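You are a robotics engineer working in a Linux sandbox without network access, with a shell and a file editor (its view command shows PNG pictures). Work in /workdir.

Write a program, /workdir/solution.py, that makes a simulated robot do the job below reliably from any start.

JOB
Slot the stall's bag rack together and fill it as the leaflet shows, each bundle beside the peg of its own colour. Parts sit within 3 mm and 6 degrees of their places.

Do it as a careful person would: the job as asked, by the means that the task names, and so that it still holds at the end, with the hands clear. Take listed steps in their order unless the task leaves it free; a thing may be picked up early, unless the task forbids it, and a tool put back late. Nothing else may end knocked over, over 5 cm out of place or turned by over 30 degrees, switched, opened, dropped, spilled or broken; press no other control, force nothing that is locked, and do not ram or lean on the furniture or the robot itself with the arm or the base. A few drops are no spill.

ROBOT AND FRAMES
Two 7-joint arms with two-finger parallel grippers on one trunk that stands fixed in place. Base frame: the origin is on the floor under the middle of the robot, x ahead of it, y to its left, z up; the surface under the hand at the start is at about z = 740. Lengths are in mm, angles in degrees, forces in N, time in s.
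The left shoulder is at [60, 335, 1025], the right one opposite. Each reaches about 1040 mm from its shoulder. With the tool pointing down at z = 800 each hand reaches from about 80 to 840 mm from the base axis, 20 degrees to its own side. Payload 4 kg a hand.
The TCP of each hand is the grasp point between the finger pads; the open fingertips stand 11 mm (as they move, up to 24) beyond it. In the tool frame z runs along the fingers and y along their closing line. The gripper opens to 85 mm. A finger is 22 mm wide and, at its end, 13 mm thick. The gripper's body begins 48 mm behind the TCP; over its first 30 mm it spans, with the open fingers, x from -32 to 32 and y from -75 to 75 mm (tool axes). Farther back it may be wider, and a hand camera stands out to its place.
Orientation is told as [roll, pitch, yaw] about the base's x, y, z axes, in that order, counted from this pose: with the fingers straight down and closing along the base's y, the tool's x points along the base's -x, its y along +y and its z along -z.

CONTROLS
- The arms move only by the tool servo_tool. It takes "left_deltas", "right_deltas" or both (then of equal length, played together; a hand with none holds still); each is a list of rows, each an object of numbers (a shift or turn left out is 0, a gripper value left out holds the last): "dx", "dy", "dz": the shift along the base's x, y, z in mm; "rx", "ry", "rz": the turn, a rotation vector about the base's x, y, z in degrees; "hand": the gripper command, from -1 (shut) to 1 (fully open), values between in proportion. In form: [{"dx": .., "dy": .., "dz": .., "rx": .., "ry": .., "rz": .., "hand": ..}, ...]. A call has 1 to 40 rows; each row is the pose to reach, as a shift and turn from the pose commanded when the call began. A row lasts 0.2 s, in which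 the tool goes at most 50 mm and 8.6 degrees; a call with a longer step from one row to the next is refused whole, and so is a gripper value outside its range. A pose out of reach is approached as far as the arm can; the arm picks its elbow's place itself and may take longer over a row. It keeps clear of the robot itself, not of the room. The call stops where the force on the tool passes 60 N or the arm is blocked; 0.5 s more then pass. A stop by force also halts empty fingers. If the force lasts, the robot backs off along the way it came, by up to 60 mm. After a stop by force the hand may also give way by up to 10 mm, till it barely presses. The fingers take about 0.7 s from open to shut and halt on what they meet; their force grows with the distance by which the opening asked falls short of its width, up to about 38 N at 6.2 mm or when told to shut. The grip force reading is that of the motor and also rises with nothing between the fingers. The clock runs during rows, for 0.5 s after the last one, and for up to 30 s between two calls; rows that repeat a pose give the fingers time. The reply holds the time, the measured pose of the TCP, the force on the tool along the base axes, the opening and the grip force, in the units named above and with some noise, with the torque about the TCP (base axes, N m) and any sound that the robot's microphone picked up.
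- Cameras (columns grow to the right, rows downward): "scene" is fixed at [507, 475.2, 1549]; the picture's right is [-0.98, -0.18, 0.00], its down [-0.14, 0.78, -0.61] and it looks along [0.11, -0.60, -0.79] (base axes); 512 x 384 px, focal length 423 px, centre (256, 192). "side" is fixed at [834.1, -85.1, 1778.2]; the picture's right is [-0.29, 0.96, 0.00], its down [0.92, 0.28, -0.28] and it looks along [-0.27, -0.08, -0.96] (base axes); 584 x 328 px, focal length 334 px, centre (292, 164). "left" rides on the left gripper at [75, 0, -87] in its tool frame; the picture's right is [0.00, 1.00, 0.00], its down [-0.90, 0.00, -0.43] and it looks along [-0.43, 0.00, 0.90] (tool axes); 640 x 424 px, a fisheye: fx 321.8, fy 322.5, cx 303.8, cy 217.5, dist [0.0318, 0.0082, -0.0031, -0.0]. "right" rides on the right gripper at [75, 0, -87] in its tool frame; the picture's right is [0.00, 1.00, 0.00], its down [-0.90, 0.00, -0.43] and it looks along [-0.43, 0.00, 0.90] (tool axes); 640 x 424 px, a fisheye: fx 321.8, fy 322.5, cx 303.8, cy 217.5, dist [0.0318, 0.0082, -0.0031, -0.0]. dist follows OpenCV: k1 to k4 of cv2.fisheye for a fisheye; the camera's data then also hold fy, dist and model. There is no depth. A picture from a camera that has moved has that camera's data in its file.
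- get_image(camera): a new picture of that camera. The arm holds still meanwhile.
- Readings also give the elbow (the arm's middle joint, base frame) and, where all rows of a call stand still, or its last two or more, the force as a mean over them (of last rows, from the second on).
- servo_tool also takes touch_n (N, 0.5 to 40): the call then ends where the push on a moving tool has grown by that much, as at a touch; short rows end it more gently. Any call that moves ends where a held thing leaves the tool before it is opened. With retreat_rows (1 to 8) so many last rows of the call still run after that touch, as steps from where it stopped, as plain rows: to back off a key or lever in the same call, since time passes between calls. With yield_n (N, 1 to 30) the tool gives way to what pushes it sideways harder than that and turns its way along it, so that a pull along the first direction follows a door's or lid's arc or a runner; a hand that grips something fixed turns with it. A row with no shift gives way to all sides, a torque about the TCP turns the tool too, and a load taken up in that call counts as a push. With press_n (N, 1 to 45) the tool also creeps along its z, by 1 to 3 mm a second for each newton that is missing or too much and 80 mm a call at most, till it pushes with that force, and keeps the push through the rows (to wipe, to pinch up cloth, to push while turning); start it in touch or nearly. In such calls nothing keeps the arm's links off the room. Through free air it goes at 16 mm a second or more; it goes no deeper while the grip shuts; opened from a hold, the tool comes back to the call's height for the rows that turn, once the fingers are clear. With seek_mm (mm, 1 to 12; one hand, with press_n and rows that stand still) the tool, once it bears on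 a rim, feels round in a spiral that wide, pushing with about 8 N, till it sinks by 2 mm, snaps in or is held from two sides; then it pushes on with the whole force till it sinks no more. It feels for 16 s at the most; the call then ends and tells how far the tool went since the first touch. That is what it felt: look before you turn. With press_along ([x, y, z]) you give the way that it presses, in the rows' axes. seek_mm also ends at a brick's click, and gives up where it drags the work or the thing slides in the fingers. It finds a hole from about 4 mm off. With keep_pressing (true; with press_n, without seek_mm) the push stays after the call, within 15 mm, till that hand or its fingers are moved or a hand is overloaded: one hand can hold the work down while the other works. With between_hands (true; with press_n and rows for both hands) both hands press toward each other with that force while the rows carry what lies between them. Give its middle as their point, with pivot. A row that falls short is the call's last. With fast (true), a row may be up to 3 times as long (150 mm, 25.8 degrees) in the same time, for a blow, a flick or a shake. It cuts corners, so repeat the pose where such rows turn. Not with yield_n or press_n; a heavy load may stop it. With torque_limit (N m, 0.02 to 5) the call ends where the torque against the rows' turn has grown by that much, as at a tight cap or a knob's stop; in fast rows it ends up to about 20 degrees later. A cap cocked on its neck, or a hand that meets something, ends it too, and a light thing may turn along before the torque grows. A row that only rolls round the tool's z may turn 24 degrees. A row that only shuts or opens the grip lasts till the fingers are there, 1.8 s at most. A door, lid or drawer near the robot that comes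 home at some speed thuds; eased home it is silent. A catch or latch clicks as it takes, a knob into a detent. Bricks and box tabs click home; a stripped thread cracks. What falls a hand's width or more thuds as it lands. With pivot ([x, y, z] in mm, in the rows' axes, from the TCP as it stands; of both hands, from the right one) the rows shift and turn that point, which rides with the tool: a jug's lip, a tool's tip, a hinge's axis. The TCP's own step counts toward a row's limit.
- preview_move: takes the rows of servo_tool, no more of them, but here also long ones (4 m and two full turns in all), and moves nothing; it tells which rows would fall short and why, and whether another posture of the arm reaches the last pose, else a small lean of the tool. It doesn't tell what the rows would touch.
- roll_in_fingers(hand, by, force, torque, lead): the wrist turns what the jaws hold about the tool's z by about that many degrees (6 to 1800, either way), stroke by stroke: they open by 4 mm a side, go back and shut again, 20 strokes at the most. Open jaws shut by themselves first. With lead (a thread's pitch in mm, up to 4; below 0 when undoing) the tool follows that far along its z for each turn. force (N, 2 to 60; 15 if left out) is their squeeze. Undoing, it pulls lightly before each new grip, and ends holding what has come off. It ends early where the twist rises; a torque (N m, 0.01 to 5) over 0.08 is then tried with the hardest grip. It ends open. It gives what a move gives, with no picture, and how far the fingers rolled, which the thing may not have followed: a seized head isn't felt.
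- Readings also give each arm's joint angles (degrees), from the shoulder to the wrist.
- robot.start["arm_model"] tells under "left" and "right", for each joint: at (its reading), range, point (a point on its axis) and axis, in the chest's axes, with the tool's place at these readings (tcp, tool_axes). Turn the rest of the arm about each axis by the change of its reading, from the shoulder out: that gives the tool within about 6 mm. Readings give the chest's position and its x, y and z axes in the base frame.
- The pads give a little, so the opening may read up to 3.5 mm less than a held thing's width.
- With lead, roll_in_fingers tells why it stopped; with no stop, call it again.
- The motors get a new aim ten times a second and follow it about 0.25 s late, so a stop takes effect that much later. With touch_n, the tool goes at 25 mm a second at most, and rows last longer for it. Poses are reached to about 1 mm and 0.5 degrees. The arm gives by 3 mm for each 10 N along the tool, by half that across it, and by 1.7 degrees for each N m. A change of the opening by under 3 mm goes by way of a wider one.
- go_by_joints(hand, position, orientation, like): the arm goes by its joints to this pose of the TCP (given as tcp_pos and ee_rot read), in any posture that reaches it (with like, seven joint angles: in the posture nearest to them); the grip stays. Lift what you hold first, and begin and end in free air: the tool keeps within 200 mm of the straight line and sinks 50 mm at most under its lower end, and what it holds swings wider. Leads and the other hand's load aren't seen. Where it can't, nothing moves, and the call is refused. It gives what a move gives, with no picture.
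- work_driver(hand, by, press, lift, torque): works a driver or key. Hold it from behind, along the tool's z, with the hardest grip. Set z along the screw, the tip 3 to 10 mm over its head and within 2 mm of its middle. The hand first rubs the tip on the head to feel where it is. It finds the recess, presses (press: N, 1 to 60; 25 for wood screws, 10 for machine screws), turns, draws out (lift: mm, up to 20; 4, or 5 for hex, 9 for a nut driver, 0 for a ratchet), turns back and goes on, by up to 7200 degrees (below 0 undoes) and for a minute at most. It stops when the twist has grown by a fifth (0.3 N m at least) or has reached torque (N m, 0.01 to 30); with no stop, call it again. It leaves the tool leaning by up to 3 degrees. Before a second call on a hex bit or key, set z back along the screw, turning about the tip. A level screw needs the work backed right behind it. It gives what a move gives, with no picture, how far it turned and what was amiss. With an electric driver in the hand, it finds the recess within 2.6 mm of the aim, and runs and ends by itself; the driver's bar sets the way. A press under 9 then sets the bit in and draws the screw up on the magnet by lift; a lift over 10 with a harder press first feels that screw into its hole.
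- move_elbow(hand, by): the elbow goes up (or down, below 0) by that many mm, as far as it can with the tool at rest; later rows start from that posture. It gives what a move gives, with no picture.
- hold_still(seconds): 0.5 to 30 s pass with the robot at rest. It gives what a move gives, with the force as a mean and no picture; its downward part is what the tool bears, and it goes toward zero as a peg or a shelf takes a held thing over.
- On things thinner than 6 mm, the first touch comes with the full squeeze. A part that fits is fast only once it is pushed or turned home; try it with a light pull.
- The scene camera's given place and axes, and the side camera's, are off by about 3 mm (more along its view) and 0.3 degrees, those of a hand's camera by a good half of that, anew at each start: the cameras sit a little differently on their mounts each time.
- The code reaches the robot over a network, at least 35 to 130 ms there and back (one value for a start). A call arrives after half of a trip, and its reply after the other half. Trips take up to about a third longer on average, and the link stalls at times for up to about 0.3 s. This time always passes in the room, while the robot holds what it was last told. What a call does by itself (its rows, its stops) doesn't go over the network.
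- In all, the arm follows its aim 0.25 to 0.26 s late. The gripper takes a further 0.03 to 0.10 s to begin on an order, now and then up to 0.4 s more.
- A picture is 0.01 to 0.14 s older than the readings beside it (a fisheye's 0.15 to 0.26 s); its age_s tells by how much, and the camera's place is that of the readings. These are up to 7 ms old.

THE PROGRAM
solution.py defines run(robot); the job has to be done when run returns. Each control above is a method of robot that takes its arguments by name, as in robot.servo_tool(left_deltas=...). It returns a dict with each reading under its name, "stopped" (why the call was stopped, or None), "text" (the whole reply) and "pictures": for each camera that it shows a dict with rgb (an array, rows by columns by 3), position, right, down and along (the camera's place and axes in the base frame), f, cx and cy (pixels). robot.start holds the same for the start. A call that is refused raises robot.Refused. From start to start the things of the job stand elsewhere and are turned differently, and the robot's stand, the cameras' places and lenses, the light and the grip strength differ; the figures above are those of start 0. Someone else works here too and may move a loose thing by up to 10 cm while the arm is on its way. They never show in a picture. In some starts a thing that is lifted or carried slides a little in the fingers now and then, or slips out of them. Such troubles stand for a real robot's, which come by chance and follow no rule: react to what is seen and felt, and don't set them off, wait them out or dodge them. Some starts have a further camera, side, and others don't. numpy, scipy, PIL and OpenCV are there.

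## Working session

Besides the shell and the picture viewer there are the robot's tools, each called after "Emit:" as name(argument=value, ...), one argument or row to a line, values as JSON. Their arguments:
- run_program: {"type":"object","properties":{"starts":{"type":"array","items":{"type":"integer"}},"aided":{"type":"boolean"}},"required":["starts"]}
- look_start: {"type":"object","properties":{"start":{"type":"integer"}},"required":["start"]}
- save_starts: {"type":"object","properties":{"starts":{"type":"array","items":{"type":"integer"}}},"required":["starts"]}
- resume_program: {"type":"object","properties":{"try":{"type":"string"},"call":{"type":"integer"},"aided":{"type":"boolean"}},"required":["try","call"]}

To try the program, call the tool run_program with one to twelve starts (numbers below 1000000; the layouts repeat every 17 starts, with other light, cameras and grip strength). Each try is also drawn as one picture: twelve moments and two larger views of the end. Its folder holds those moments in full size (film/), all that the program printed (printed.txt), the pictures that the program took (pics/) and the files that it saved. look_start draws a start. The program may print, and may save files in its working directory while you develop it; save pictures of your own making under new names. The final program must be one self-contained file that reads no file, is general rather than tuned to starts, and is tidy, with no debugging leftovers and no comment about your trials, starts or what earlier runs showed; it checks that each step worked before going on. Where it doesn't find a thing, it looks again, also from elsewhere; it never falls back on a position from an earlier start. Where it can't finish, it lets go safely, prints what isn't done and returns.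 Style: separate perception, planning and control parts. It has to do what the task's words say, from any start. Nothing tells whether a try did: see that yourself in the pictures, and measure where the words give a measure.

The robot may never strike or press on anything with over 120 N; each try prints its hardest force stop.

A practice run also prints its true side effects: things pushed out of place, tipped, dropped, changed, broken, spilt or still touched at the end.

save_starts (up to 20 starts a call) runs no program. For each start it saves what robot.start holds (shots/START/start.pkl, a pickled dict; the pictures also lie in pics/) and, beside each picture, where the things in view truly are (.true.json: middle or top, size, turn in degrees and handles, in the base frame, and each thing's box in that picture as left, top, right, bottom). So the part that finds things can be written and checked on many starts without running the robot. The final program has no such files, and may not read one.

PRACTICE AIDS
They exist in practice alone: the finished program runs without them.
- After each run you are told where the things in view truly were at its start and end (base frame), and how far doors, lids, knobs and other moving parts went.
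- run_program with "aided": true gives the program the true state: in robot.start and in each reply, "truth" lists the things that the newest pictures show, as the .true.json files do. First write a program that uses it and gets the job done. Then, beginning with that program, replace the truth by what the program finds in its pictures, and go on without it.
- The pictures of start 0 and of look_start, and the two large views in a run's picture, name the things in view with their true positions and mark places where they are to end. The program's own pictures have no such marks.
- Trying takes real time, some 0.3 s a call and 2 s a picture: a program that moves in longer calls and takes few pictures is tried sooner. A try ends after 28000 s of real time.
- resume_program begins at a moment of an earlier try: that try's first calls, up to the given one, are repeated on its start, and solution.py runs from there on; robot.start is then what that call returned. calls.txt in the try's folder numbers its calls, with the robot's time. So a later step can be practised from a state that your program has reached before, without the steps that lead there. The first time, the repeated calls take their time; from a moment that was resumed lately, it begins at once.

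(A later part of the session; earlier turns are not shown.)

```bash
cd /workdir; cat src/30_vision.py src/35_find.py
```

```text
# ======================================================================================================
# Perception: pictures and model fitting
# ======================================================================================================

def sample(image, pixels):
    """Bilinear look-up at any array of (column, row) pairs."""
    flat = pixels.reshape(-1, 2).astype(np.float32)
    padded = np.pad(flat, ((0, -len(flat) % 1024 + 1024), (0, 0))).reshape(-1, 1024, 2)
    values = cv2.remap(image, padded, None, cv2.INTER_LINEAR, borderMode=cv2.BORDER_REPLICATE)
    return values.reshape(-1, *image.shape[2:])[:len(flat)].reshape(pixels.shape[:-1] + image.shape[2:])


def tones_of(rgb):
    """Log red over green, log blue over green and log brightness, each counted from the table's."""
    logs = np.log(cv2.GaussianBlur(rgb, (0, 0), 0.7) + 8)
    tones = np.dstack([logs[..., 0] - logs[..., 1], logs[..., 2] - logs[..., 1], logs.max(2)])
    few, table = tones[::4, ::4].reshape(-1, 3), np.array([0.08, -0.17, 5.15])
    for reach in (0.16, 0.09):
        near = (length(few[:, :2] - table[:2]) < reach) & (abs(few[:, 2] - table[2]) < 0.45)
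        if near.mean() > 0.04:
            table = np.median(few[near], 0)
    tones[..., 2] += 0.2 * ramp(rgb.max(2), 245, 253)                  # clipped pixels are brighter than they read
    return (tones - table).astype(np.float32)


def ramp(values, zero, one):
    return np.clip((values - zero) / (one - zero), 0, 1).astype(np.float32)


def paint_in(tones, colour, faint=False):
    """How likely tones are to show a paint; faint also accepts it mixed with white."""
    hue, least, gloss = PAINTS[colour]
    off_hue = abs(wrap(np.degrees(np.arctan2(tones[..., 1], tones[..., 0])) - hue))
    saturation = length(tones[..., :2])
    vivid = ramp(saturation + gloss * tones[..., 2], least - 0.07, least + 0.07)
    if faint:
        vivid = ramp(saturation, 0.07, 0.15) * ramp(tones[..., 2], -0.15, 0.05)
    return ramp(off_hue, 32, 22) * vivid * ramp(tones[..., 2], -1.6, -1.3)


class Shot:
    """One picture, with its camera and the parts of the robot that stand in its way."""

    def __init__(self, picture, robot_boxes=Boxes(), pose=None):
        self.rgb = np.asarray(picture['rgb'], np.uint8)
        self.focal = np.array([picture['f'], picture.get('fy', picture['f'])], float)
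        self.centre = np.array([picture['cx'], picture['cy']], float)
        self.fisheye = np.array(picture['dist'], float) if picture.get('model') == 'fisheye' else None
        if pose is None:
            axes = np.stack([picture['right'], picture['down'], picture['along']], 1)
            pose = shift(*picture['position']) @ turn(Rotation.from_matrix(axes).as_rotvec(degrees=True))
        self.pose = pose
        apart = robot_boxes.distances(self.eye[None])[0] > 12
        self.robot_boxes = Boxes(robot_boxes.poses[apart], robot_boxes.halves[apart])
        tone = cv2.GaussianBlur(np.log(np.float32(self.rgb) + 40), (0, 0), 0.6)
        tone += 1.5 * (tone - tone.mean(2, keepdims=True))             # wood differs from wood more in hue than in light
        gx, gy = (cv2.Sobel(tone, cv2.CV_32F, dx, 1 - dx, scale=0.125) for dx in (1, 0))
        self.gradient = [np.int16(np.clip(g, -3, 3) * 1e4) for g in (gx, gy)]
        self.tensor = np.dstack([(gx * gx).sum(2), (gx * gy).sum(2), (gy * gy).sum(2)])
        self.tones = tones_of(np.float32(self.rgb))

    @property
    def eye(self):
        return place_of(self.pose)

    def moved(self, by):
        shot = copy.copy(self)
        shot.pose, shot.robot_boxes = by @ self.pose, self.robot_boxes.at(by)
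        return shot

    def project(self, points):
        """Pixels of points in the base frame, and whether they lie within the picture."""
        local = (points - self.eye) @ self.pose[:3, :3]
        across, depth = length(local[..., :2]), local[..., 2]
        if self.fisheye is None:
            scale = 1 / np.maximum(depth, 1e-3)
        else:
            theta = np.arctan2(across, depth)
            k, t = self.fisheye, theta * theta
            scale = theta * (1 + t * (k[0] + t * (k[1] + t * (k[2] + t * k[3])))) / np.maximum(across, 1e-9)
        pixels = self.centre + self.focal * local[..., :2] * scale[..., None]
        size = np.array(self.rgb.shape[1::-1])
        return pixels, ((pixels > 3) & (pixels < size - 4)).all(-1) & (depth > 0.5 * across)

    def rays(self, pixels):
        """Directions in the base frame of the rays through pixels."""
        flat = (np.asarray(pixels, float) - self.centre) / self.focal
        radius = length(flat)[..., None]
        if self.fisheye is None:
            theta = np.arctan(radius)
        else:
            angles = np.linspace(0, 1.3, 200)
            theta = np.interp(radius, angles * np.polyval([*self.fisheye[::-1], 1], angles ** 2), angles)
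        return np.concatenate([unit(flat) * np.sin(theta), np.cos(theta)], -1) @ self.pose[:3, :3].T

    def covered(self, boxes):
        """A mask of the pixels on which the boxes lie."""
        mask = np.zeros(self.rgb.shape[:2], np.uint8)
        corners = boxes.corners().reshape(-1, 8, 3)
        shares = np.linspace(0, 1, 7)[:, None, None, None]
        ends = [corners[:, [a for a in range(8) for bit in (1, 2, 4) if not a & bit]],
                corners[:, [a | bit for a in range(8) for bit in (1, 2, 4) if not a & bit]]]
        for points in np.moveaxis(ends[0] + shares * (ends[1] - ends[0]), 0, 1).reshape(len(corners), 84, 3):
            points = points[angle(points - self.eye, self.pose[:3, 2]) < 76]
            if len(points) > 2:
                cv2.fillConvexPoly(mask, cv2.convexHull(np.round(self.project(points)[0]).astype(np.int32)), 1)
        return mask > 0

    @cached_property
    def masked(self):
        return self.covered(self.robot_boxes)

    def paint(self, colour):
        return paint_in(self.tones, colour)

    def sees(self, points, blockers=Boxes()):
        return self.project(points)[1] & ~(self.robot_boxes + blockers).hide(self.eye, points)

    def edge_normals(self, points, directions):
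        pixels, inside = self.project(points)
        along = unit(self.project(points + 0.2 * directions)[0] - pixels)
        return pixels, np.stack([-along[..., 1], along[..., 0]], -1), inside

    def edge_strength(self, pixels, normals):
        """How clearly the picture shows an edge across the normals, from 0 to 1."""
        xx, xy, yy = np.moveaxis(sample(self.tensor, pixels), -1, 0)
        nx, ny = normals[..., 0], normals[..., 1]
        across = np.maximum(xx * nx * nx + 2 * xy * nx * ny + yy * ny * ny, 0)
        clear = np.maximum(np.sqrt(across) - 1.5 * np.sqrt(np.maximum(xx + yy - across, 0)), 0)
        return clear ** 2 / (clear ** 2 + 0.04 ** 2)

    def nearest_edges(self, pixels, normals, reach):
        """Offsets along the normals to the likeliest edges within reach (pixels), and their strengths."""
        steps = np.arange(-reach - 0.5, reach + 0.6, 0.5)
        spots = pixels[:, None] + steps[:, None] * normals[:, None]
        slope = 1e-4 * length(sum(sample(self.gradient[k], spots) * normals[:, k, None, None] for k in (0, 1)))
        before, here, after = slope[:, :-2], slope[:, 1:-1], slope[:, 2:]
        strength = self.edge_strength(spots[:, 1:-1], normals[:, None]) * ((here >= before) & (here > after))
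        rows = np.arange(len(pixels))
        best = np.argmax(strength * here ** 0.3 * np.exp(-(steps[1:-1] / reach) ** 2), 1)
        a, b, c = before[rows, best], here[rows, best], after[rows, best]
        return steps[1 + best] + 0.25 * (a - c) / np.minimum(a - 2 * b + c, -1e-9), strength[rows, best]


@dataclass
class Match:
    """A fitted pose; support is the share of the edges in sight that the pictures confirm."""
    pose: np.ndarray
    support: float
    count: int

    def holds(self, support=0.45, count=12):
        return self.support >= support and self.count >= count


def edges_in_sight(shape, pose, shot, blockers):
    """The edge samples that a shot can show, thinned out where they are foreshortened."""
    eye = apply(inv(pose), shot.eye)
    lines = shape.edges(eye)
    breadth = np.minimum(1.4 * length(np.cross(unit(lines[:, :3] - eye), lines[:, 3:])), 1)
    lines = lines[(np.diff(np.floor(np.cumsum(np.r_[0.5, breadth]))) > 0) & (breadth > 0.35)]
    return lines[shot.sees(apply(pose, lines[:, :3]), blockers)]


def edge_scores(shape, poses, shots, blockers=Boxes(), most=120):
    """Mean edge strength for each of many poses that lie close to the first of them."""
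    total, count = np.zeros(len(poses)), np.full(len(poses), 4.0)
    for shot in shots:
        lines = edges_in_sight(shape, poses[0], shot, blockers)
        lines = lines[::len(lines) // most + 1]
        directions = lines[:, 3:] @ poses[:, :3, :3].transpose(0, 2, 1)
        pixels, normals, inside = shot.edge_normals(apply(poses, lines[:, :3]), directions)
        total += (shot.edge_strength(pixels, normals) * inside).sum(1)
        count += inside.sum(1)
    return total / count


def sweep(shape, pose, shots, spans, steps, blockers=Boxes(), pivot=(0, 0, 0)):
    """The best pose on a grid of shifts and of turns about a pivot (six spans and steps, in the thing's own axes)."""
    axes = [np.arange(-(span // step), span // step + 1) * step for span, step in zip(spans, steps)]
    grid = np.array(sorted(itertools.product(*axes), key=lambda six: sum(map(abs, six))), float)
    moves = np.tile(np.eye(4), (len(grid), 1, 1))
    moves[:, :3, 3], moves[:, :3, :3] = grid[:, :3], Rotation.from_rotvec(grid[:, 3:], degrees=True).as_matrix()
    moves = shift(*pivot) @ moves @ inv(shift(*pivot))
    scores = edge_scores(shape, pose @ moves, shots, blockers)
    return pose @ moves[np.argmax(scores - 0.012 * length(grid / np.maximum(spans, 1e-9)))]


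def fit(shape, pose, shots, slack, blockers=Boxes(), reaches=(4, 3, 2, 1.5), prior=None):
    """Pull a model's edges onto the pictures' edges; slack is how far each of its six freedoms may stray."""
    prior = pose if prior is None else prior
    stiffness = 1 / np.maximum(slack, 1e-4) ** 2
    support, count = 0.0, 0
    for reach in reaches:
        rows, offsets, strengths = [], [], []
        for shot in shots:
            lines = edges_in_sight(shape, pose, shot, blockers)
            if len(lines):
                pixels, normals, _ = shot.edge_normals(apply(pose, lines[:, :3]), lines[:, 3:] @ pose[:3, :3].T)
                nudged = np.array([pose @ twist(six) for six in 0.01 * np.eye(6)])
                rows.append(np.sum((shot.project(apply(nudged, lines[:, :3]))[0] - pixels) * normals, 2).T / 0.01)
                offset, strength = shot.nearest_edges(pixels, normals, reach)
                offsets.append(offset)
                strengths.append(strength)
        if not rows:
            break
        rows, offsets, strengths = np.vstack(rows), np.concatenate(offsets), np.concatenate(strengths)
        strayed, step = untwist(inv(prior) @ pose), np.zeros(6)
        for _ in range(6):
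            weights = strengths / (1 + ((offsets - rows @ step) / (0.4 * reach)) ** 2) ** 2
            step = np.linalg.solve(rows.T @ (rows * weights[:, None]) + np.diag(stiffness),
                                   rows.T @ (weights * offsets) - stiffness * strayed)
        pose = pose @ twist(step)
        count = len(offsets)
        support = float(np.mean((strengths > 0.2) & (abs(offsets - rows @ step) < 1.3)))
    return Match(pose, support, count)


def camera_mount(picture, tool):
    """Where the hand's camera sits in the tool frame, from the open finger pads in its picture."""
    shot = Shot(picture, pose=tool @ CAMERA_MOUNT)
    pose = sweep(PADS, tool, [shot], (4.5, 4.5, 4.5, 0, 0, 0), (0.5, 0.5, 0.75, 1, 1, 1))
    match = fit(PADS, pose, [shot], np.array([4, 4, 4, 0.4, 0.4, 0.4]), reaches=(3, 2, 1.5), prior=tool)
    return inv(match.pose) @ shot.pose if match.holds(0.4) else None


class Plan:
    """A level grid over part of the table, onto which pictures are projected as if seen from straight above."""

    def __init__(self, area, z, cell):
        x0, x1, y0, y1 = area
        self.cell, self.z = cell, z
        self.points = np.stack(np.meshgrid(np.arange(x0, x1, cell), np.arange(y0, y1, cell), [z]), -1)[:, :, 0]

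    def blend(self, shots, layer, blockers=Boxes()):
        """The mean over the shots of an image that is made from each, leaving out what the blockers cover."""
        total, seen = 0.0, 0.3
        for shot in shots:
            pixels, inside = shot.project(self.points)
            weight = inside * (1 - sample(np.float32(shot.masked | shot.covered(blockers)), pixels))
            total, seen = total + weight * sample(layer(shot), pixels), seen + weight
        return (total / seen).astype(np.float32)

    def search(self, images, score, yaws, count, apart):
        """The level poses at which a score peaks.

        The score is given one function for each image, which takes a rectangle in the sought thing's axes as
        (x, y, half length, half width) and returns the image's mean over it for every place of the thing.
        """
        rows, columns = self.points.shape[:2]
        side = int(np.hypot(rows, columns)) + 2

        def means_of(image):
            def mean(x, y, half_x, half_y):
                size = [2 * int(round(half / self.cell - 0.5)) + 1 for half in (half_x, half_y)]
                return np.roll(cv2.blur(image, size), (-round(y / self.cell), -round(x / self.cell)), (0, 1))
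            return mean

        scores = []
        for yaw in yaws:
            warp = cv2.getRotationMatrix2D((columns / 2, rows / 2), float(yaw), 1.0)
            warp[:, 2] += (side - columns) / 2, (side - rows) / 2
            turned = score(*(means_of(cv2.warpAffine(image, warp, (side, side))) for image in images))
            scores.append(cv2.warpAffine(turned, warp, (columns, rows), flags=cv2.INTER_LINEAR | cv2.WARP_INVERSE_MAP))
        scores = np.array(scores)
        best = scores.max(0)
        found = []
        for _ in range(count):
            cell = np.unravel_index(best.argmax(), best.shape)
            found.append(level(*self.points[cell], yaws[scores[(..., *cell)].argmax()]))
            best[(abs(apply(inv(found[-1]), self.points)[..., :2]) < apart).all(-1)] = -np.inf
        return found


def area_round(pose, half_x, half_y=None):
    x, y, _ = place_of(pose)
    half_y = half_y or half_x
    return x - half_x, x + half_x, y - half_y, y + half_y


def dark_lines(shot):
    """How much darker each pixel is than its surroundings, for grooves and holes."""
    red = cv2.GaussianBlur(np.float32(shot.rgb[..., 0]), (0, 0), 0.5) + 10
    size = 2 * int(7 * shot.focal[0] / (shot.eye[2] - TABLE) + 1.5) + 1
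    return np.clip(1 - red / cv2.morphologyEx(red, cv2.MORPH_CLOSE, np.ones((size, size), np.uint8)), 0, 0.4)


def settle(shape, pose, shots, blockers=Boxes(), span=6.0):
    """Fit a thing that stands level, from a pose that is some mm and a few degrees off."""
    pose = sweep(shape, pose, shots, (span, span, 0, 0, 0, 3), (span / 4, span / 4, 1, 1, 1, 1), blockers)
    return fit(shape, pose, shots, np.array([span, span, 0.3, 0, 0, 3]), blockers, (3, 2, 1.5))


def best_of(matches, support, count=12):
    return max((match for match in matches if match.holds(support, count)), key=lambda match: match.support,
               default=None)


def find_base(shots, area, blockers=Boxes()):
    """The rack's frame, from the base's dark grooves and holes."""
    def score(dark):
        holes = sum(dark(x, POST_Y, 7, 7) for x in (-POST_X, POST_X)) + sum(dark(PEG_X, y, 4, 4) for y in BAY_Y)
        return (np.minimum(dark(-GROOVE_X, 0, 3, 112), dark(GROOVE_X, 0, 3, 112)) + 0.12 * holes
                - dark(0, 0, 75, 110) - 0.7 * dark(PEG_X, 0, 14, 120))

    plan = Plan(area, TABLE + BASE_HEIGHT, 3.0)
    poses = plan.search([plan.blend(shots, dark_lines)], score, np.arange(0, 360, 2.0), 2, 12)
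    return best_of((settle(BASE, pose, shots, blockers, 8.0) for pose in poses), 0.4, 60)


def find_bar(shots, area, blockers):
    """The bar, as a strip of wood with bare table around it; its x points to the end with the posts."""
    def score(wood):
        return (wood(0, 0, 152, 17) - 0.6 * np.maximum(wood(0, -29, 150, 5), wood(0, 29, 150, 5))
                - 0.05 * (wood(-163, 0, 7, 16) + wood(163, 0, 7, 16)))

    def posts_seen(pose):
        return sum(edge_scores(POST, post_in_bar(pose, x)[None], shots, blockers)[0] for x in BAR_POSTS)

    plan = Plan(area, TABLE + BAR_HEIGHT, 3.0)
    wood = plan.blend(shots, lambda shot: ramp(shot.tones[..., 0], 0.04, 0.12) * ramp(shot.tones[..., 2], -0.9, -0.6),
                      blockers)
    poses = plan.search([wood], score, np.arange(0, 180, 2.0), 3, 12)
    match = best_of((settle(BAR, pose, shots, blockers, 8.0) for pose in poses), 0.3, 40)
    return match and settle(BAR, max(match.pose, match.pose @ turn(Z, 180), key=posts_seen), shots, blockers, 2.0)


def post_in_bar(bar, x):
    return bar @ level(x, 0, POST.size[2] / 2 - SOCKET_DEPTH, 90)


def find_leaflet(shots, rack):
    """The leaflet's board, as a tall white sheet behind the base."""
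    x, y, _ = place_of(rack)
    grid = np.array(list(itertools.product(np.arange(130, 400, 12), np.arange(-380, 380, 15), np.arange(-30, 31, 5))))
    poses = np.tile(shift(x, y, TABLE + 4), (len(grid), 1, 1))
    poses[:, :2, 3] += grid[:, :2]
    poses[:, :3, :3] = Rotation.from_euler('ZY', np.c_[grid[:, 2], np.full(len(grid), LEAFLET_LEAN)], True).as_matrix()
    rim = LEAFLET.lines[::3]
    outward = np.cross(rim[:, 3:], X)
    scores = 0.0
    for shot in shots:
        paper = shot.tones[..., 2] + 2 * shot.tones[..., 1] - 2 * length(shot.tones[..., :2] - (0, 0.1))
        paper = cv2.GaussianBlur(cv2.morphologyEx(paper, cv2.MORPH_CLOSE, np.ones((5, 5), np.uint8)), (0, 0), 1.5)
        (inner, seen), (outer, _) = (shot.project(apply(poses, rim[:, :3] + k * outward)) for k in (-12, 12))
        scores = scores + (np.clip(sample(paper, inner) - sample(paper, outer), -0.25, 0.25) * seen).mean(1)
    pose = sweep(LEAFLET, poses[np.argmax(scores)], shots, (9, 12, 0, 0, 0, 3), (3, 3, 1, 1, 1, 1))
    return best_of([fit(LEAFLET, pose, shots, np.array([10, 10, 5, 1, 2, 3]))], 0.45, 40)


def find_upright_bundle(colour, shots, area, blockers):
    """A bundle that stands on its long edge, from the band across its tinted top."""
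    def score(band, tint):
        return (band(0, 0, 14, 16) - 0.25 * (band(-21, 0, 4, 15) + band(21, 0, 4, 15))
                + np.minimum(tint(-49, 0, 32, 15), tint(49, 0, 32, 15))
                - 0.25 * (tint(0, -25, 80, 4) + tint(0, 25, 80, 4)) - 0.1 * (tint(-89, 0, 4, 15) + tint(89, 0, 4, 15)))

    plan = Plan(area, TABLE + BUNDLE.size[2], 3.0)
    band = plan.blend(shots, lambda shot: shot.paint(colour))
    tint = plan.blend(shots, lambda shot: paint_in(cv2.GaussianBlur(shot.tones, (0, 0), 2.0), colour, faint=True))
    pose, = plan.search([band, tint], score, np.arange(0, 180, 4.0), 1, 60)
    return best_of([settle(BUNDLE, pose @ shift(z=-BUNDLE.size[2] / 2), shots, blockers)], 0.3, 40)


def find_stored_plates(shape, colour, count, shots, area, blockers, yaws=np.arange(0, 180, 2.0)):
    """Plates that stand on edge in their stand, from the bright lines of their top edges."""
    def score(lines):
        half = shape.size[0] / 2
        return (lines(0, 0, half, 3) - 0.7 * np.maximum(lines(0, -8, half, 3), lines(0, 8, half, 3))
                - 0.1 * (lines(-half - 6, 0, 5, 3) + lines(half + 6, 0, 5, 3)))

    def bright(shot):
        others = np.maximum(shot.paint('orange'), shot.covered(blockers)) if colour == 'wood' else 0
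        return (shot.paint(colour) * (1 - others) * np.exp(shot.tones[..., 2])).astype(np.float32)

    plan = Plan(area, TABLE + STAND_FLOOR + shape.size[2], 2.0)
    poses = plan.search([plan.blend(shots, bright)], score, yaws, count, (200, 24))
    poses = [pose @ shift(z=-shape.size[2] / 2) for pose in poses]
    neighbours = [shape.boxes.at(pose) for pose in poses]
    matches = [settle(shape, pose, shots, sum(neighbours[:i] + neighbours[i + 1:], blockers))
               for i, pose in enumerate(poses)]
    return [match for match in matches if match.holds(0.4, 30)]


def table_map(shots, known):
    """Points of the table, each with its distance from the table's edge and from anything unknown."""
    def bare(shot):
        return ramp(length(shot.tones[..., :2]), 0.13, 0.09) * ramp(abs(shot.tones[..., 2] + 0.12), 0.45, 0.35)

    plan = Plan(WORKSPACE, TABLE, 5.0)
    points = plan.points.reshape(-1, 3)
    taken = (known.distances(points + Z).min(1) < 12).reshape(plan.points.shape[:2])
    free = cv2.medianBlur(np.uint8((plan.blend(shots, bare, known) > 0.55) | taken), 5)
    return points, ndimage.distance_transform_edt(np.pad(free, 1))[1:-1, 1:-1].ravel() * plan.cell


class PegView:
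    """The rays that pass close by a place, each with the likelihood that it shows a peg's colour."""

    def __init__(self, colour, centre, shots, blockers, lookalikes):
        grid = np.stack(np.meshgrid(*[np.arange(-34, 35, 2.0)] * 2), -1).reshape(-1, 2)
        grid = grid[length(grid) < 33]
        self.blockers, self.eyes, rows = blockers, [shot.eye for shot in shots], []
        for index, shot in enumerate(shots):
            points = apply(shift(*centre) @ turn(swing(Z, shot.eye - centre)), np.c_[grid, 0 * grid[:, 0]])
            points = points[shot.sees(points + 8 * unit(shot.eye - points), blockers.grown(1.0))]
            pixels = shot.project(points)[0]
            clear = sample(np.float32(shot.covered(lookalikes)), pixels) < 0.1
            rows.append(np.c_[points, unit(points - shot.eye), sample(shot.paint(colour), pixels),
                              np.full(len(points), index)][clear])
        rows = np.vstack(rows)
        self.points, self.rays, self.paint, self.shot = rows[:, :3], rows[:, 3:6], rows[:, 6], rows[:, 7].astype(int)

    def outline(self, middle, axis, radius, half):
        """The signed distance of each ray from the outline of a cylinder."""
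        offset = self.points - middle
        cosine = self.rays @ axis
        sine = np.sqrt(np.maximum(1 - cosine ** 2, 1e-6))
        depth = np.sum(offset * self.rays, 1)
        along = (offset @ axis - depth * cosine) / sine
        across = np.sqrt(np.maximum(np.sum(offset ** 2, 1) - depth ** 2 - along ** 2, 1e-6))
        beyond, short = abs(along) - half * sine, radius * abs(cosine) + 0.2
        u, v = np.maximum(beyond, 0) / short, across / radius
        k = np.hypot(u, v)
        return np.maximum((k - 1) * k / np.hypot(u / short, v / radius), beyond - short)

    def silhouette(self, pose, stems, blur):
        axis, middle = pose[:3, 2], place_of(pose)
        head = self.outline(middle, axis, PEG.RADIUS, PEG.HALF)
        stem = self.outline(middle + axis * (PEG.TIP - PEG.HALF) / 2, axis, PEG.STEM_RADIUS, (-PEG.TIP - PEG.HALF) / 2)
        return np.clip(0.5 - np.minimum(head, np.where(stems, stem, np.inf)) / blur, 0, 1)

    def fit(self, pose, slack, blurs=(7, 6, 5, 4, 2.5, 2.5)):
        """Match the peg's outline to its colour; slack is how far it may shift, and turn about its x and y."""
        prior, stiffness = pose, 1 / np.maximum(slack, 1e-3) ** 2

        def moved(five):
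            return shift(*five[:3]) @ prior @ turn([*five[3:], 0])

        five, overlap = np.zeros(5), 0.0
        for blur in blurs:
            stem = apply(moved(five), [(0, 0, PEG.TIP + 6)])
            stems = np.array([not self.blockers.grown(-1.0).hide(eye, stem)[0] for eye in self.eyes])[self.shot]
            drawn = self.silhouette(moved(five), stems, blur)
            rows = np.array([self.silhouette(moved(five + step), stems, blur) - drawn for step in 0.3 * np.eye(5)]) / 0.3
            five = five + np.linalg.solve(rows @ rows.T + np.diag(stiffness), rows @ (self.paint - drawn) - stiffness * five)
            overlap = 2 * drawn @ self.paint / (drawn @ drawn + self.paint @ self.paint + 1e-6)
        return Match(moved(five), float(overlap), int(drawn @ self.paint))


def peg_pose(middle, axis):
    """A peg's pose with its y level, so that fingers from above close along it."""
    heading = np.degrees(np.arctan2(axis[1], axis[0])) if abs(axis[2]) < 0.999 else 0.0
    return level(*middle, heading) @ turn(Y, angle(Z, axis))


def find_peg(colour, shots, area, blockers, lookalikes):
    """A peg in any pose, from the blobs of its colour that the pictures agree on."""
    heights = TABLE + np.arange(10, 100, 5.0)
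    spots, layers = [], []
    for shot in shots:
        paint = shot.paint(colour) * ~shot.covered(lookalikes)
        scale = shot.focal[0] / (shot.eye[2] - TABLE)
        layers.append(cv2.GaussianBlur(paint, (0, 0), 4 * scale))
        _, _, stats, middles = cv2.connectedComponentsWithStats(np.uint8(layers[-1] > 0.45))
        for ray in shot.rays(middles[1:][stats[1:, cv2.CC_STAT_AREA] > 30 * scale ** 2]):
            spots.extend(shot.eye + ray * ((heights - shot.eye[2]) / ray[2])[:, None])
    spots = np.array([spot for spot in spots if area[0] < spot[0] < area[1] and area[2] < spot[1] < area[3]])
    if not len(spots):
        return None
    votes = sum(shot.sees(spots, blockers) * (sample(layer, shot.project(spots)[0]) - 0.3)
                for shot, layer in zip(shots, layers))
    votes = votes - 0.004 * (spots[:, 2] - TABLE) - 10 * (blockers.distances(spots).min(1, initial=99) < 3)
    return resting_peg(colour, spots[np.argmax(votes)], shots, blockers, lookalikes)


def resting_peg(colour, spot, shots, blockers, lookalikes):
    """The pose of the peg near a spot: standing, lying or on its head if one of these fits, or else leaning."""
    view = PegView(colour, spot, shots, blockers, lookalikes)
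    column = np.c_[np.tile(spot[:2], (130, 1)), TABLE + np.arange(130)]
    filled = blockers.grown(np.array([2, 2, 0])).distances(column).min(1, initial=9) < 0.5
    guesses = [(Z, TABLE - PEG.TIP)]
    for floor in [TABLE, *column[:-1, 2][filled[:-1] & ~filled[1:]]]:
        guesses += [(turn(Z, heading)[:3, 0], floor + PEG.RADIUS) for heading in range(0, 360, 45)]
        guesses += [(-Z, floor + PEG.HALF)] + [(Z, floor + PEG.HALF), (Z, floor - PEG.TIP)] * int(floor > TABLE)
    ray = unit(sum(unit(eye - spot) for eye in view.eyes))
    matches = [view.fit(peg_pose(spot + ray * (z - spot[2]) / ray[2], axis), (8, 8, 0, 20 * (axis[2] == 0), 0))
               for axis, z in guesses]

    def merit(match):
        underside = place_of(match.pose) - 8 * Z
        return match.support - 0.05 * (match.pose[2, 2] < -0.5) - (blockers.distances(underside[None]).min() == 0)

    stable = max(matches, key=merit)
    leaning = max((view.fit(stable.pose @ turn(lean), (6, 6, 4, 20, 20)) for lean in (30 * X, -30 * X, 30 * Y, -30 * Y)),
                  key=lambda match: match.support)
    best = leaning if leaning.support > stable.support + 0.05 and 20 < angle(Z, leaning.pose[:3, 2]) < 160 else stable
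    return best_of([Match(peg_pose(place_of(best.pose), best.pose[:3, 2]), best.support, best.count)], 0.65, 40)
```

```bash
cd /workdir; cat src/40_scene.py src/45_observe.py src/50_reach.py
```

```text
# ======================================================================================================
# What is known about the table
# ======================================================================================================

@dataclass(eq=False)
class Place:
    """A place for a part, in one of the scene's frames."""
    frame: str
    local: np.ndarray
    depth: float = 0.0                # how far the part sinks in between other things
    snug: bool = False                # a peg's hole, which takes a firm grip from straight above


@dataclass(eq=False)
class Part:
    shape: Shape
    colour: str
    place: Place = None               # None while it is held or lost
    seat: Place = None                # the seat in the rack that it fills
    held: bool = False
    last: np.ndarray = None           # its pose when it was lost

    def __str__(self):
        return f'{self.colour} {self.shape.name}' if self.shape in (PEG, BUNDLE) else self.shape.name


def seats_for(part):
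    """The seats in the rack that a part may fill."""
    def seat(x, y, foot, depth):
        middle = -PEG.TIP if part.shape is PEG else part.shape.size[2] / 2
        return Place('rack', level(x, y, foot + middle, 90 * (part.shape is SIDE)), depth, part.shape is PEG)

    if part.shape is SIDE:
        return [seat(x, 0, -SOCKET_DEPTH, SOCKET_DEPTH) for x in (GROOVE_X, -GROOVE_X)]
    if part.shape is WALL:
        return [seat(0, y, 0, SIDE.size[2] - SOCKET_DEPTH) for y in WALL_Y]
    if part.shape is POST:
        return [seat(x, POST_Y, -SOCKET_DEPTH, SOCKET_DEPTH) for x in (-POST_X, POST_X)]
    if part.shape is SIGN:
        depth = POST_SLOT + SIGN_NOTCH
        return [seat(0, POST_Y, POST.size[2] - SOCKET_DEPTH - depth, depth)]
    y = BAY_Y[COLOURS.index(part.colour)]
    return [seat(PEG_X, y, -SOCKET_DEPTH, SOCKET_DEPTH) if part.shape is PEG else seat(0, y, 0, WALL.size[2])]


class Scene:
    FIXTURES = {'rack': BASE, 'bar': BAR, 'stand': STAND, 'leaflet': LEAFLET}

    def __init__(self):
        self.frames = {'table': np.eye(4)}
        self.parts = ([Part(SIDE, 'teal') for _ in range(2)] + [Part(WALL, 'wood') for _ in WALL_Y]
                      + [Part(PEG, colour) for colour in COLOURS] + [Part(POST, 'wood') for _ in range(2)]
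                      + [Part(SIGN, 'orange')] + [Part(BUNDLE, colour) for colour in COLOURS])
        self.slots = []
        self.table = np.zeros((0, 3)), np.zeros(0)

    def all(self, shape):
        return [part for part in self.parts if part.shape is shape]

    def missing(self, shape):
        return [part for part in self.all(shape) if not part.place and not part.held]

    def due(self):
        """The parts that the leaflet's present step still asks for."""
        waiting = [part for part in self.parts if not part.seat]
        return [part for part in waiting if part.shape is waiting[0].shape]

    def middle(self):
        return BASE.boxes.at(self.frames['rack']).poses[0]

    def on_rack(self, part):
        x, y, _ = apply(inv(self.frames['rack']), place_of(self.pose(part.place))) if part.place else (np.inf,) * 3
        return BASE_OUTLINE[0] < x < BASE_OUTLINE[1] and BASE_OUTLINE[2] < y < BASE_OUTLINE[3]

    def plates(self):
        return [part for part in self.parts if part.shape in (SIDE, WALL, SIGN)]

    def pose(self, place):
        return self.frames[place.frame] @ place.local

    def place_at(self, shape, pose):
        """A pose as a place: in the frame of the fixture in which the part stands, if there is one."""
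        foot = apply(pose, [(0, 0, PEG.TIP + 2 if shape is PEG else 2 - shape.size[2] / 2)])
        for name in ('rack', 'bar', 'stand'):
            if name in self.frames and self.FIXTURES[name].boxes.at(self.frames[name]).distances(foot).min() == 0:
                return Place(name, inv(self.frames[name]) @ pose, SOCKET_DEPTH)
        return Place('table', pose)

    def lose(self, part, pose=None):
        part.last = self.pose(part.place) if pose is None else pose
        part.place, part.seat, part.held = None, None, False

    def stored(self, name):
        return [part for part in self.parts if part.place and part.place.frame == name]

    def forget(self, name):
        for part in self.stored(name):
            part.place = None
        del self.frames[name]

    def fast(self, name):
        """The parts that stand in a fixture without play."""
        return [part for part in self.parts if name == 'rack' and part.seat and part.shape in (SIDE, WALL, POST)]

    def model(self, name):
        """A fixture together with the parts that stand fast in it, as one shape."""
        boxes, lines = self.FIXTURES[name].boxes, [self.FIXTURES[name].lines]
        for part in self.fast(name):
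            local = part.seat.local
            boxes = boxes + part.shape.boxes.at(local)
            lines.append(np.c_[apply(local, part.shape.lines[:, :3]), part.shape.lines[:, 3:] @ local[:3, :3].T])
        return Shape(name, boxes, np.vstack(lines))

    def boxes(self, without=()):
        """Everything on the table but some parts, or fixtures given by name."""
        things = [shape.boxes.at(self.frames[name]) for name, shape in self.FIXTURES.items()
                  if name in self.frames and name not in without]
        things += [part.shape.boxes.at(self.pose(part.place)) for part in self.parts
                   if part.place and part not in without]
        return sum(things, Boxes())

    def obstacles(self, without=()):
        """What a hand has to keep clear of; it may come very near to the surfaces that parts rest on."""
        floors = Boxes.spanning((0, 1500, -1500, 1500, TABLE - 100, TABLE)) + self.boxes([*self.parts, 'leaflet'])
        return floors.at(shift(z=-1.5)) + self.boxes([*without, 'rack', 'bar', 'stand'])

    def lookalikes(self, peg):
        """The things that show a peg's colour too."""
        others = [part for part in self.parts if part is peg or part.colour != peg.colour]
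        return self.boxes([*others, 'rack', 'bar', 'stand']).grown(2.5)

    def vacant(self, places):
        taken = self.boxes(self.FIXTURES)
        return [place for place in places if place.frame in self.frames and taken.distances(place_of(self.pose(place))[None]).min(initial=99) > 5]

    def open_seats(self, part):
        taken = [other.seat.local for other in self.parts if other.seat and other is not part]
        return [seat for seat in seats_for(part) if all(distance(seat.local, local) > 1 for local in taken)]


class Observer:
    """Keeps the scene in step with what the pictures show."""

    def __init__(self, scene):
        self.scene = scene

    def find_rack(self, shots):
        scene = self.scene
        match = None
        if 'rack' in scene.frames:
            model, blockers = scene.model('rack'), scene.boxes(['rack', *scene.fast('rack')])
            match = best_of([settle(model, scene.frames['rack'], shots, blockers, span) for span in (6.0, 16.0)], 0.6, 60)
        if match := match or find_base(shots, WORKSPACE):
            scene.frames['rack'] = match.pose
        return match is not None

    def recheck(self, shots):
        """See which of the loose things are still in their places."""
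        scene = self.scene
        if 'bar' in scene.frames:
            if match := best_of([settle(BAR, scene.frames['bar'], shots, scene.boxes(['bar']))], 0.3, 40):
                scene.frames['bar'] = match.pose
            else:
                scene.forget('bar')
        gone = [part for part in scene.parts if part.place and not part.seat and not self.confirm(part, shots)]
        if len(scene.stored('stand')) > 1 and all(part in gone for part in scene.stored('stand')):
            scene.forget('stand')
        for part in gone:
            if part.place:
                scene.lose(part)

    def find_missing(self, shots):
        """Look for all that has no place: the plates' stand is to the left of the rack and the bar to its right."""
        scene = self.scene
        x, y, _ = place_of(scene.middle())
        self.find_seated(shots)
        if 'leaflet' not in scene.frames and (match := find_leaflet(shots, scene.frames['rack'])):
            scene.frames['leaflet'] = match.pose
        for part in scene.missing(BUNDLE):
            if match := find_upright_bundle(part.colour, shots, WORKSPACE, scene.boxes()):
                part.place = scene.place_at(BUNDLE, match.pose)
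        if 'bar' not in scene.frames and (match := find_bar(shots, (x - 280, x + 400, y - 560, y - 100), scene.boxes())):
            scene.frames['bar'] = match.pose
        if 'bar' in scene.frames:
            self.find_posts(shots)
        self.find_plates(shots, (x - 280, x + 300, y + 100, y + 460))
        for part in scene.missing(PEG):
            if match := find_peg(part.colour, shots, WORKSPACE, scene.boxes(), scene.lookalikes(part)):
                part.place = scene.place_at(PEG, match.pose)

    def find_fallen(self, part, shots):
        pass

    def find_seated(self, shots):
        """See whether a part that the present step asks for is in a seat already."""
        scene = self.scene
        for part in [part for part in scene.due() if not part.place and not part.held]:
            any(self.check_place(part, seat, shots, 0.55) for seat in scene.open_seats(part))

    def find_posts(self, shots):
        scene = self.scene
        for place in scene.vacant([Place('bar', post_in_bar(np.eye(4), x), SOCKET_DEPTH) for x in BAR_POSTS]):
            match = fit(POST, scene.pose(place), shots, np.array([3, 3, 0.5, 0.3, 0.3, 0.5]), scene.boxes())
            if match.holds(0.4) and scene.missing(POST):
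                scene.missing(POST)[0].place = scene.place_at(POST, match.pose)

    def find_plates(self, shots, area):
        scene, found = self.scene, []
        for shape in (SIDE, SIGN, WALL):
            stored = [scene.pose(part.place) for part in scene.plates() if part.place and not part.seat]
            yaws = yaw_of(stored[0]) + np.arange(-4.0, 5.0) if stored else np.arange(0, 180, 2.0)
            if parts := [part for part in scene.missing(shape) if part.last is None]:
                blockers = scene.boxes(['stand'])
                for part, match in zip(parts, find_stored_plates(shape, parts[0].colour, len(parts), shots, area,
                                                                 blockers, yaws)):
                    part.place = Place('table', match.pose)
                    found.append(part)
        if found and 'stand' not in scene.frames:
            first = scene.pose(found[0].place)
            x, y, _ = apply(inv(first), [place_of(scene.pose(part.place)) for part in found]).T
            middle = apply(first, (np.median(x), (y.min() + y.max()) / 2, 0))
            scene.frames['stand'] = level(*middle[:2], TABLE, yaw_of(first))
            scene.slots = list(y - (y.min() + y.max()) / 2)
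        for part in found:
            part.place = scene.place_at(part.shape, scene.pose(part.place))

    def match_part(self, part, pose, shots, slack, span=5.0):
        """Fit a part that rests near a pose; span widens the search along its loose freedoms first."""
        blockers = self.scene.boxes([part])
        if part.shape is PEG:
            view = PegView(part.colour, place_of(pose), shots, blockers, self.scene.lookalikes(part))
            blob = view.fit(pose, np.r_[abs(pose[:3, :3]) @ slack[:3], slack[3:5]])
            outlines = [fit(PEG, guess, shots, slack, blockers, prior=pose) for guess in (pose, blob.pose)]
            return (best_of(outlines, 0.55) or blob) if blob.holds(0.6, 20) else None
        spans = np.where(slack >= 2, span * np.array([1, 1, 1, 0.6, 0.6, 0.6]), 0.0)
        guess = sweep(part.shape, pose, shots, spans, np.maximum(spans / 6, 0.5), blockers)
        return best_of([fit(part.shape, guess, shots, slack, blockers, (3, 2, 1.5))], 0.4)

    def confirm(self, part, shots):
        """Refine the place of a part that should be at rest where it was last seen; tells whether it is there."""
        scene = self.scene
        pose = scene.pose(part.place)
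        if part.shape is PEG:
            slack = np.array([4, 4, 0.5, 0, 0, 0]) if abs(pose[2, 2]) > 0.95 else np.array([0.7, 4, 4, 15, 1, 0])
        elif part.shape is POST:
            slack = np.array([3, 3, 0.5, 0.5, 0.5, 1.5])
        else:
            slack = np.array([4, 3, 0.5, 0.3 if part.shape is BUNDLE else 1.5, 0.3, 2])
        match = self.match_part(part, pose, shots, slack)
        print('   confirm', part, match and (round(match.support, 2), match.count, untwist(inv(pose) @ match.pose).round(1)))  # DBG
        if match:
            part.place = scene.place_at(part.shape, match.pose)
        return match is not None

    def check_place(self, part, place, shots, support=0.4):
        """Measure a part at a place; it counts as seated only if it sits as it should. Tells whether it is there."""
        scene = self.scene
        meant = scene.pose(place)
        match = self.match_part(part, meant, shots, np.array([3, 1.9, 1.9, 1.9, 1.9, 1.9]))
        if match is None or match.support < support:
            return False
        error = untwist(inv(meant) @ match.pose)
        print('   verify', part, round(match.support, 2), match.count, error.round(1))  # DBG
        if length(error[:3]) > 3.5 or length(error[3:]) > 5:
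            part.place, part.seat = scene.place_at(part.shape, match.pose), None
            print('OFF', part, error.round(1))  # DBG
        else:
            part.place = place
            part.seat = place if any(distance(scene.pose(seat), meant) < 1 for seat in seats_for(part)) else None
        return True

    def register(self, name, shots, held):
        """Tie shots to a fixture: the first one gives its pose, and the others' cameras are moved to agree.

        Returns the shots that can be used, or nothing if the first one shows that the fixture is not in its place.
        """
        scene = self.scene
        model, frame, blockers = scene.model(name), scene.frames[name], scene.boxes([name, *scene.fast(name)]) + held
        matches = []
        for shot in shots:
            guess = sweep(model, frame, [shot], (4, 4, 0, 0, 0, 0.6), (0.8, 0.8, 1, 1, 1, 0.3), blockers)
            matches.append(fit(model, guess, [shot], np.array([3, 3, 1, 0.25, 0.25, 0.5]), blockers, (3, 2, 1.5)))
        print('   register', [(round(m.support, 2), m.count, untwist(inv(frame) @ m.pose)[[0, 1, 2, 5]].round(1)) for m in matches])  # DBG
        if matches[0].count < 25:
            return shots
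        if not matches[0].holds(0.35):
            return []
        seen = matches[0].pose
        scene.frames[name] = level(*place_of(seen), yaw_of(seen))
        return [shot.moved(seen @ inv(match.pose)) for shot, match in zip(shots, matches) if match.holds(0.35, 25)]

    def in_hand(self, part, tool, grip, shots):
        """The held part's pose in the tool frame, or None if it can't be made out.

        Between the pads it can only slide and pivot; it is taken to have done so only if that fits clearly better.
        """
        shape, pose, blockers = part.shape, tool @ grip, self.scene.boxes([part])
        free, pads = sliding_freedoms(grip), apply(inv(grip), 14 * Z)
        firm = fit(shape, pose, shots, np.where(free, (0.8, 0.8, 0.8, 0.3, 0.3, 0.3), 0.25), blockers, (3, 2, 1.5))
        sinking = free[:3] * -pose[2, :3]
        guesses = [sweep(shape, pose @ shift(*sunk * sinking), shots, free * 8, np.ones(6), blockers, pads)
                   for sunk in ((0,) if shape is PEG else (0, 14, 28))]
        slid = max((fit(shape, guess, shots, np.where(free, 3.0, 0.25), blockers, (3, 2, 1.5)) for guess in guesses),
                   key=lambda match: match.support * (match.count > 0.6 * firm.count))
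        gain = slid.support - firm.support
        match = best_of([slid if gain > 0.1 and gain * firm.count > 8 else firm], 0.4)
        print('   in hand', part, firm.count, *[(round(m.support, 2), untwist(inv(pose) @ m.pose)[free].round(1)) for m in (firm, slid)], 'SLID' if match is slid else '')  # DBG
        return match and inv(tool) @ match.pose

# ======================================================================================================
# Planning: reach and paths
# ======================================================================================================

class Arm:
    """What one arm can reach, judged with its elbow up."""

    def __init__(self, side, model, chest):
        joints = np.array(model['point'], float) + chest
        self.side, self.sign = side, 1.0 if side == 'left' else -1.0
        self.shoulder = np.r_[joints[0, :2], joints[1, 2]]
        self.upper, self.fore = length(joints[3] - joints[1]), length(joints[5] - joints[3])
        self.hand = length(np.array(model['tcp']) + chest - joints[5])

    def posture(self, tools):
        """For tool poses: the wrist's place, its bend, the hand's spin from the middle of its range, the forearm."""
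        fingers = tools[..., :3, 2]
        wrist = place_of(tools) - self.hand * fingers
        span = np.minimum(length(wrist - self.shoulder), self.upper + self.fore - 1e-3)[..., None]
        out = unit(wrist - self.shoulder)
        up = unit(Z - out * out[..., 2:])
        along = (self.upper ** 2 - self.fore ** 2 + span ** 2) / (2 * span)
        forearm = (span - along) * out - np.sqrt(np.maximum(self.upper ** 2 - along ** 2, 0)) * up
        hinge = -unit(np.cross(forearm, fingers))
        closing = tools[..., :3, 1]
        spin = np.degrees(np.arctan2(np.sum(np.cross(closing, hinge) * fingers, -1), np.sum(closing * hinge, -1)))
        return wrist, angle(forearm, fingers), spin, forearm

    def margin(self, tools, strict=True):
        """How far tool poses lie inside the arm's range, in mm of reach or their like; negative if outside."""
        wrist, bend, spin, _ = self.posture(tools)
        span = length(wrist - self.shoulder)
        limits = [self.upper + self.fore - 3 - span, span - 270, 3 * (112 - bend), wrist[..., 0] - 160]
        if strict:
            limits += [3 * (bend - 15), 2 * (145 - abs(spin)), wrist[..., 0] - 190, self.sign * wrist[..., 1] + 130]
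        return np.min(limits, 0)

    def gaps(self, tools, body, others):
        """Clearance of the hand (a body in the tool frame) and of the forearm from other boxes, up to 80 mm."""
        wrist, _, _, forearm = self.posture(tools)
        along = [others.distances(wrist - share * forearm).min(1) - 50 for share in np.linspace(0, 1, 6)]
        return np.min([body.gaps(tools, others, 80.0), *along], 0)

    def parked(self):
        """A pose out to the arm's own side, from which the other arm is free to work."""
        return level(430, self.shoulder[1] + self.sign * 130, TABLE + 290, 180 + self.sign * 20) @ DOWN

    def pulled_in(self, tools):
        """Tool poses drawn level toward the shoulder as far as is needed to reach them."""
        out = self.posture(tools)[0] - self.shoulder
        limit = np.sqrt(np.maximum((self.upper + self.fore - 3.5) ** 2 - out[:, 2] ** 2, 0))
        tools = tools.copy()
        tools[:, :2, 3] -= unit(out[:, :2]) * np.maximum(length(out[:, :2]) - limit, 0)[:, None]
        return tools

    def yaw_and_lean(self, tool, spin=None):
        """A tool pose as a yaw, counted on through the last joint's range, and a lean from the vertical."""
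        lean = swing(-Z, tool[:3, 2])
        yaw = yaw_of(turn(-lean) @ tool @ DOWN)
        wrist, _, usual, _ = self.posture(tool)
        out = wrist - self.shoulder
        near = 180 + np.degrees(np.arctan2(out[1], out[0])) + (usual if spin is None else spin)
        return near + wrap(yaw - near), lean

    def between(self, start, goal, shares, spin=None):
        """Tool poses on the way from start to goal, turning the way round that the last joint allows."""
        (yaw0, lean0), (yaw1, lean1) = self.yaw_and_lean(start, spin), self.yaw_and_lean(goal)
        if angle(start[:3, 1], goal[:3, 1]) < 12 and spin is None:
            yaw1 = yaw0 + wrap(yaw1 - yaw0)
        shares = np.asarray(shares, float)[:, None]
        turns = (Rotation.from_rotvec(lean0 + shares * (lean1 - lean0), degrees=True)
                 * Rotation.from_rotvec((yaw0 + shares * (yaw1 - yaw0)) * Z, degrees=True))
        poses = np.tile(np.eye(4), (len(shares), 1, 1))
        poses[:, :3, :3] = turns.as_matrix() @ DOWN[:3, :3]
        poses[:, :3, 3] = place_of(start) + shares * (place_of(goal) - place_of(start))
        return poses


def line(start, goal, count=12):
    """Poses on the straight way from start to goal."""
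    return np.array([start @ twist(share * untwist(inv(start) @ goal)) for share in np.linspace(0, 1, count)])


def turned_between(poses):
    steps = poses[1:, :3, :3] @ poses[:-1, :3, :3].transpose(0, 2, 1)
    return np.degrees(Rotation.from_matrix(steps).magnitude())


def resample(poses, mm, degrees):
    """Rows along a finely sampled path, none longer than mm or degrees, eased in and out."""
    effort = np.maximum(length(np.diff(place_of(poses), axis=0)) / mm, turned_between(poses) / degrees)
    effort = np.r_[0, np.cumsum(effort + 1e-9)]
    total = effort[-1]
    if total <= 2.5:
        marks = np.linspace(0, total, int(np.ceil(total)) + 1)[1:]
    else:
        marks = np.r_[np.linspace(0.5, total - 0.5, int(np.ceil(total - 1)) + 1), total]
    rows = []
    for mark in marks:
        i = int(np.clip(np.searchsorted(effort, mark), 1, len(effort) - 1))
        share = (mark - effort[i - 1]) / (effort[i] - effort[i - 1])
        rows.append(poses[i - 1] @ twist(share * untwist(inv(poses[i - 1]) @ poses[i])))
    return np.array(rows)
```

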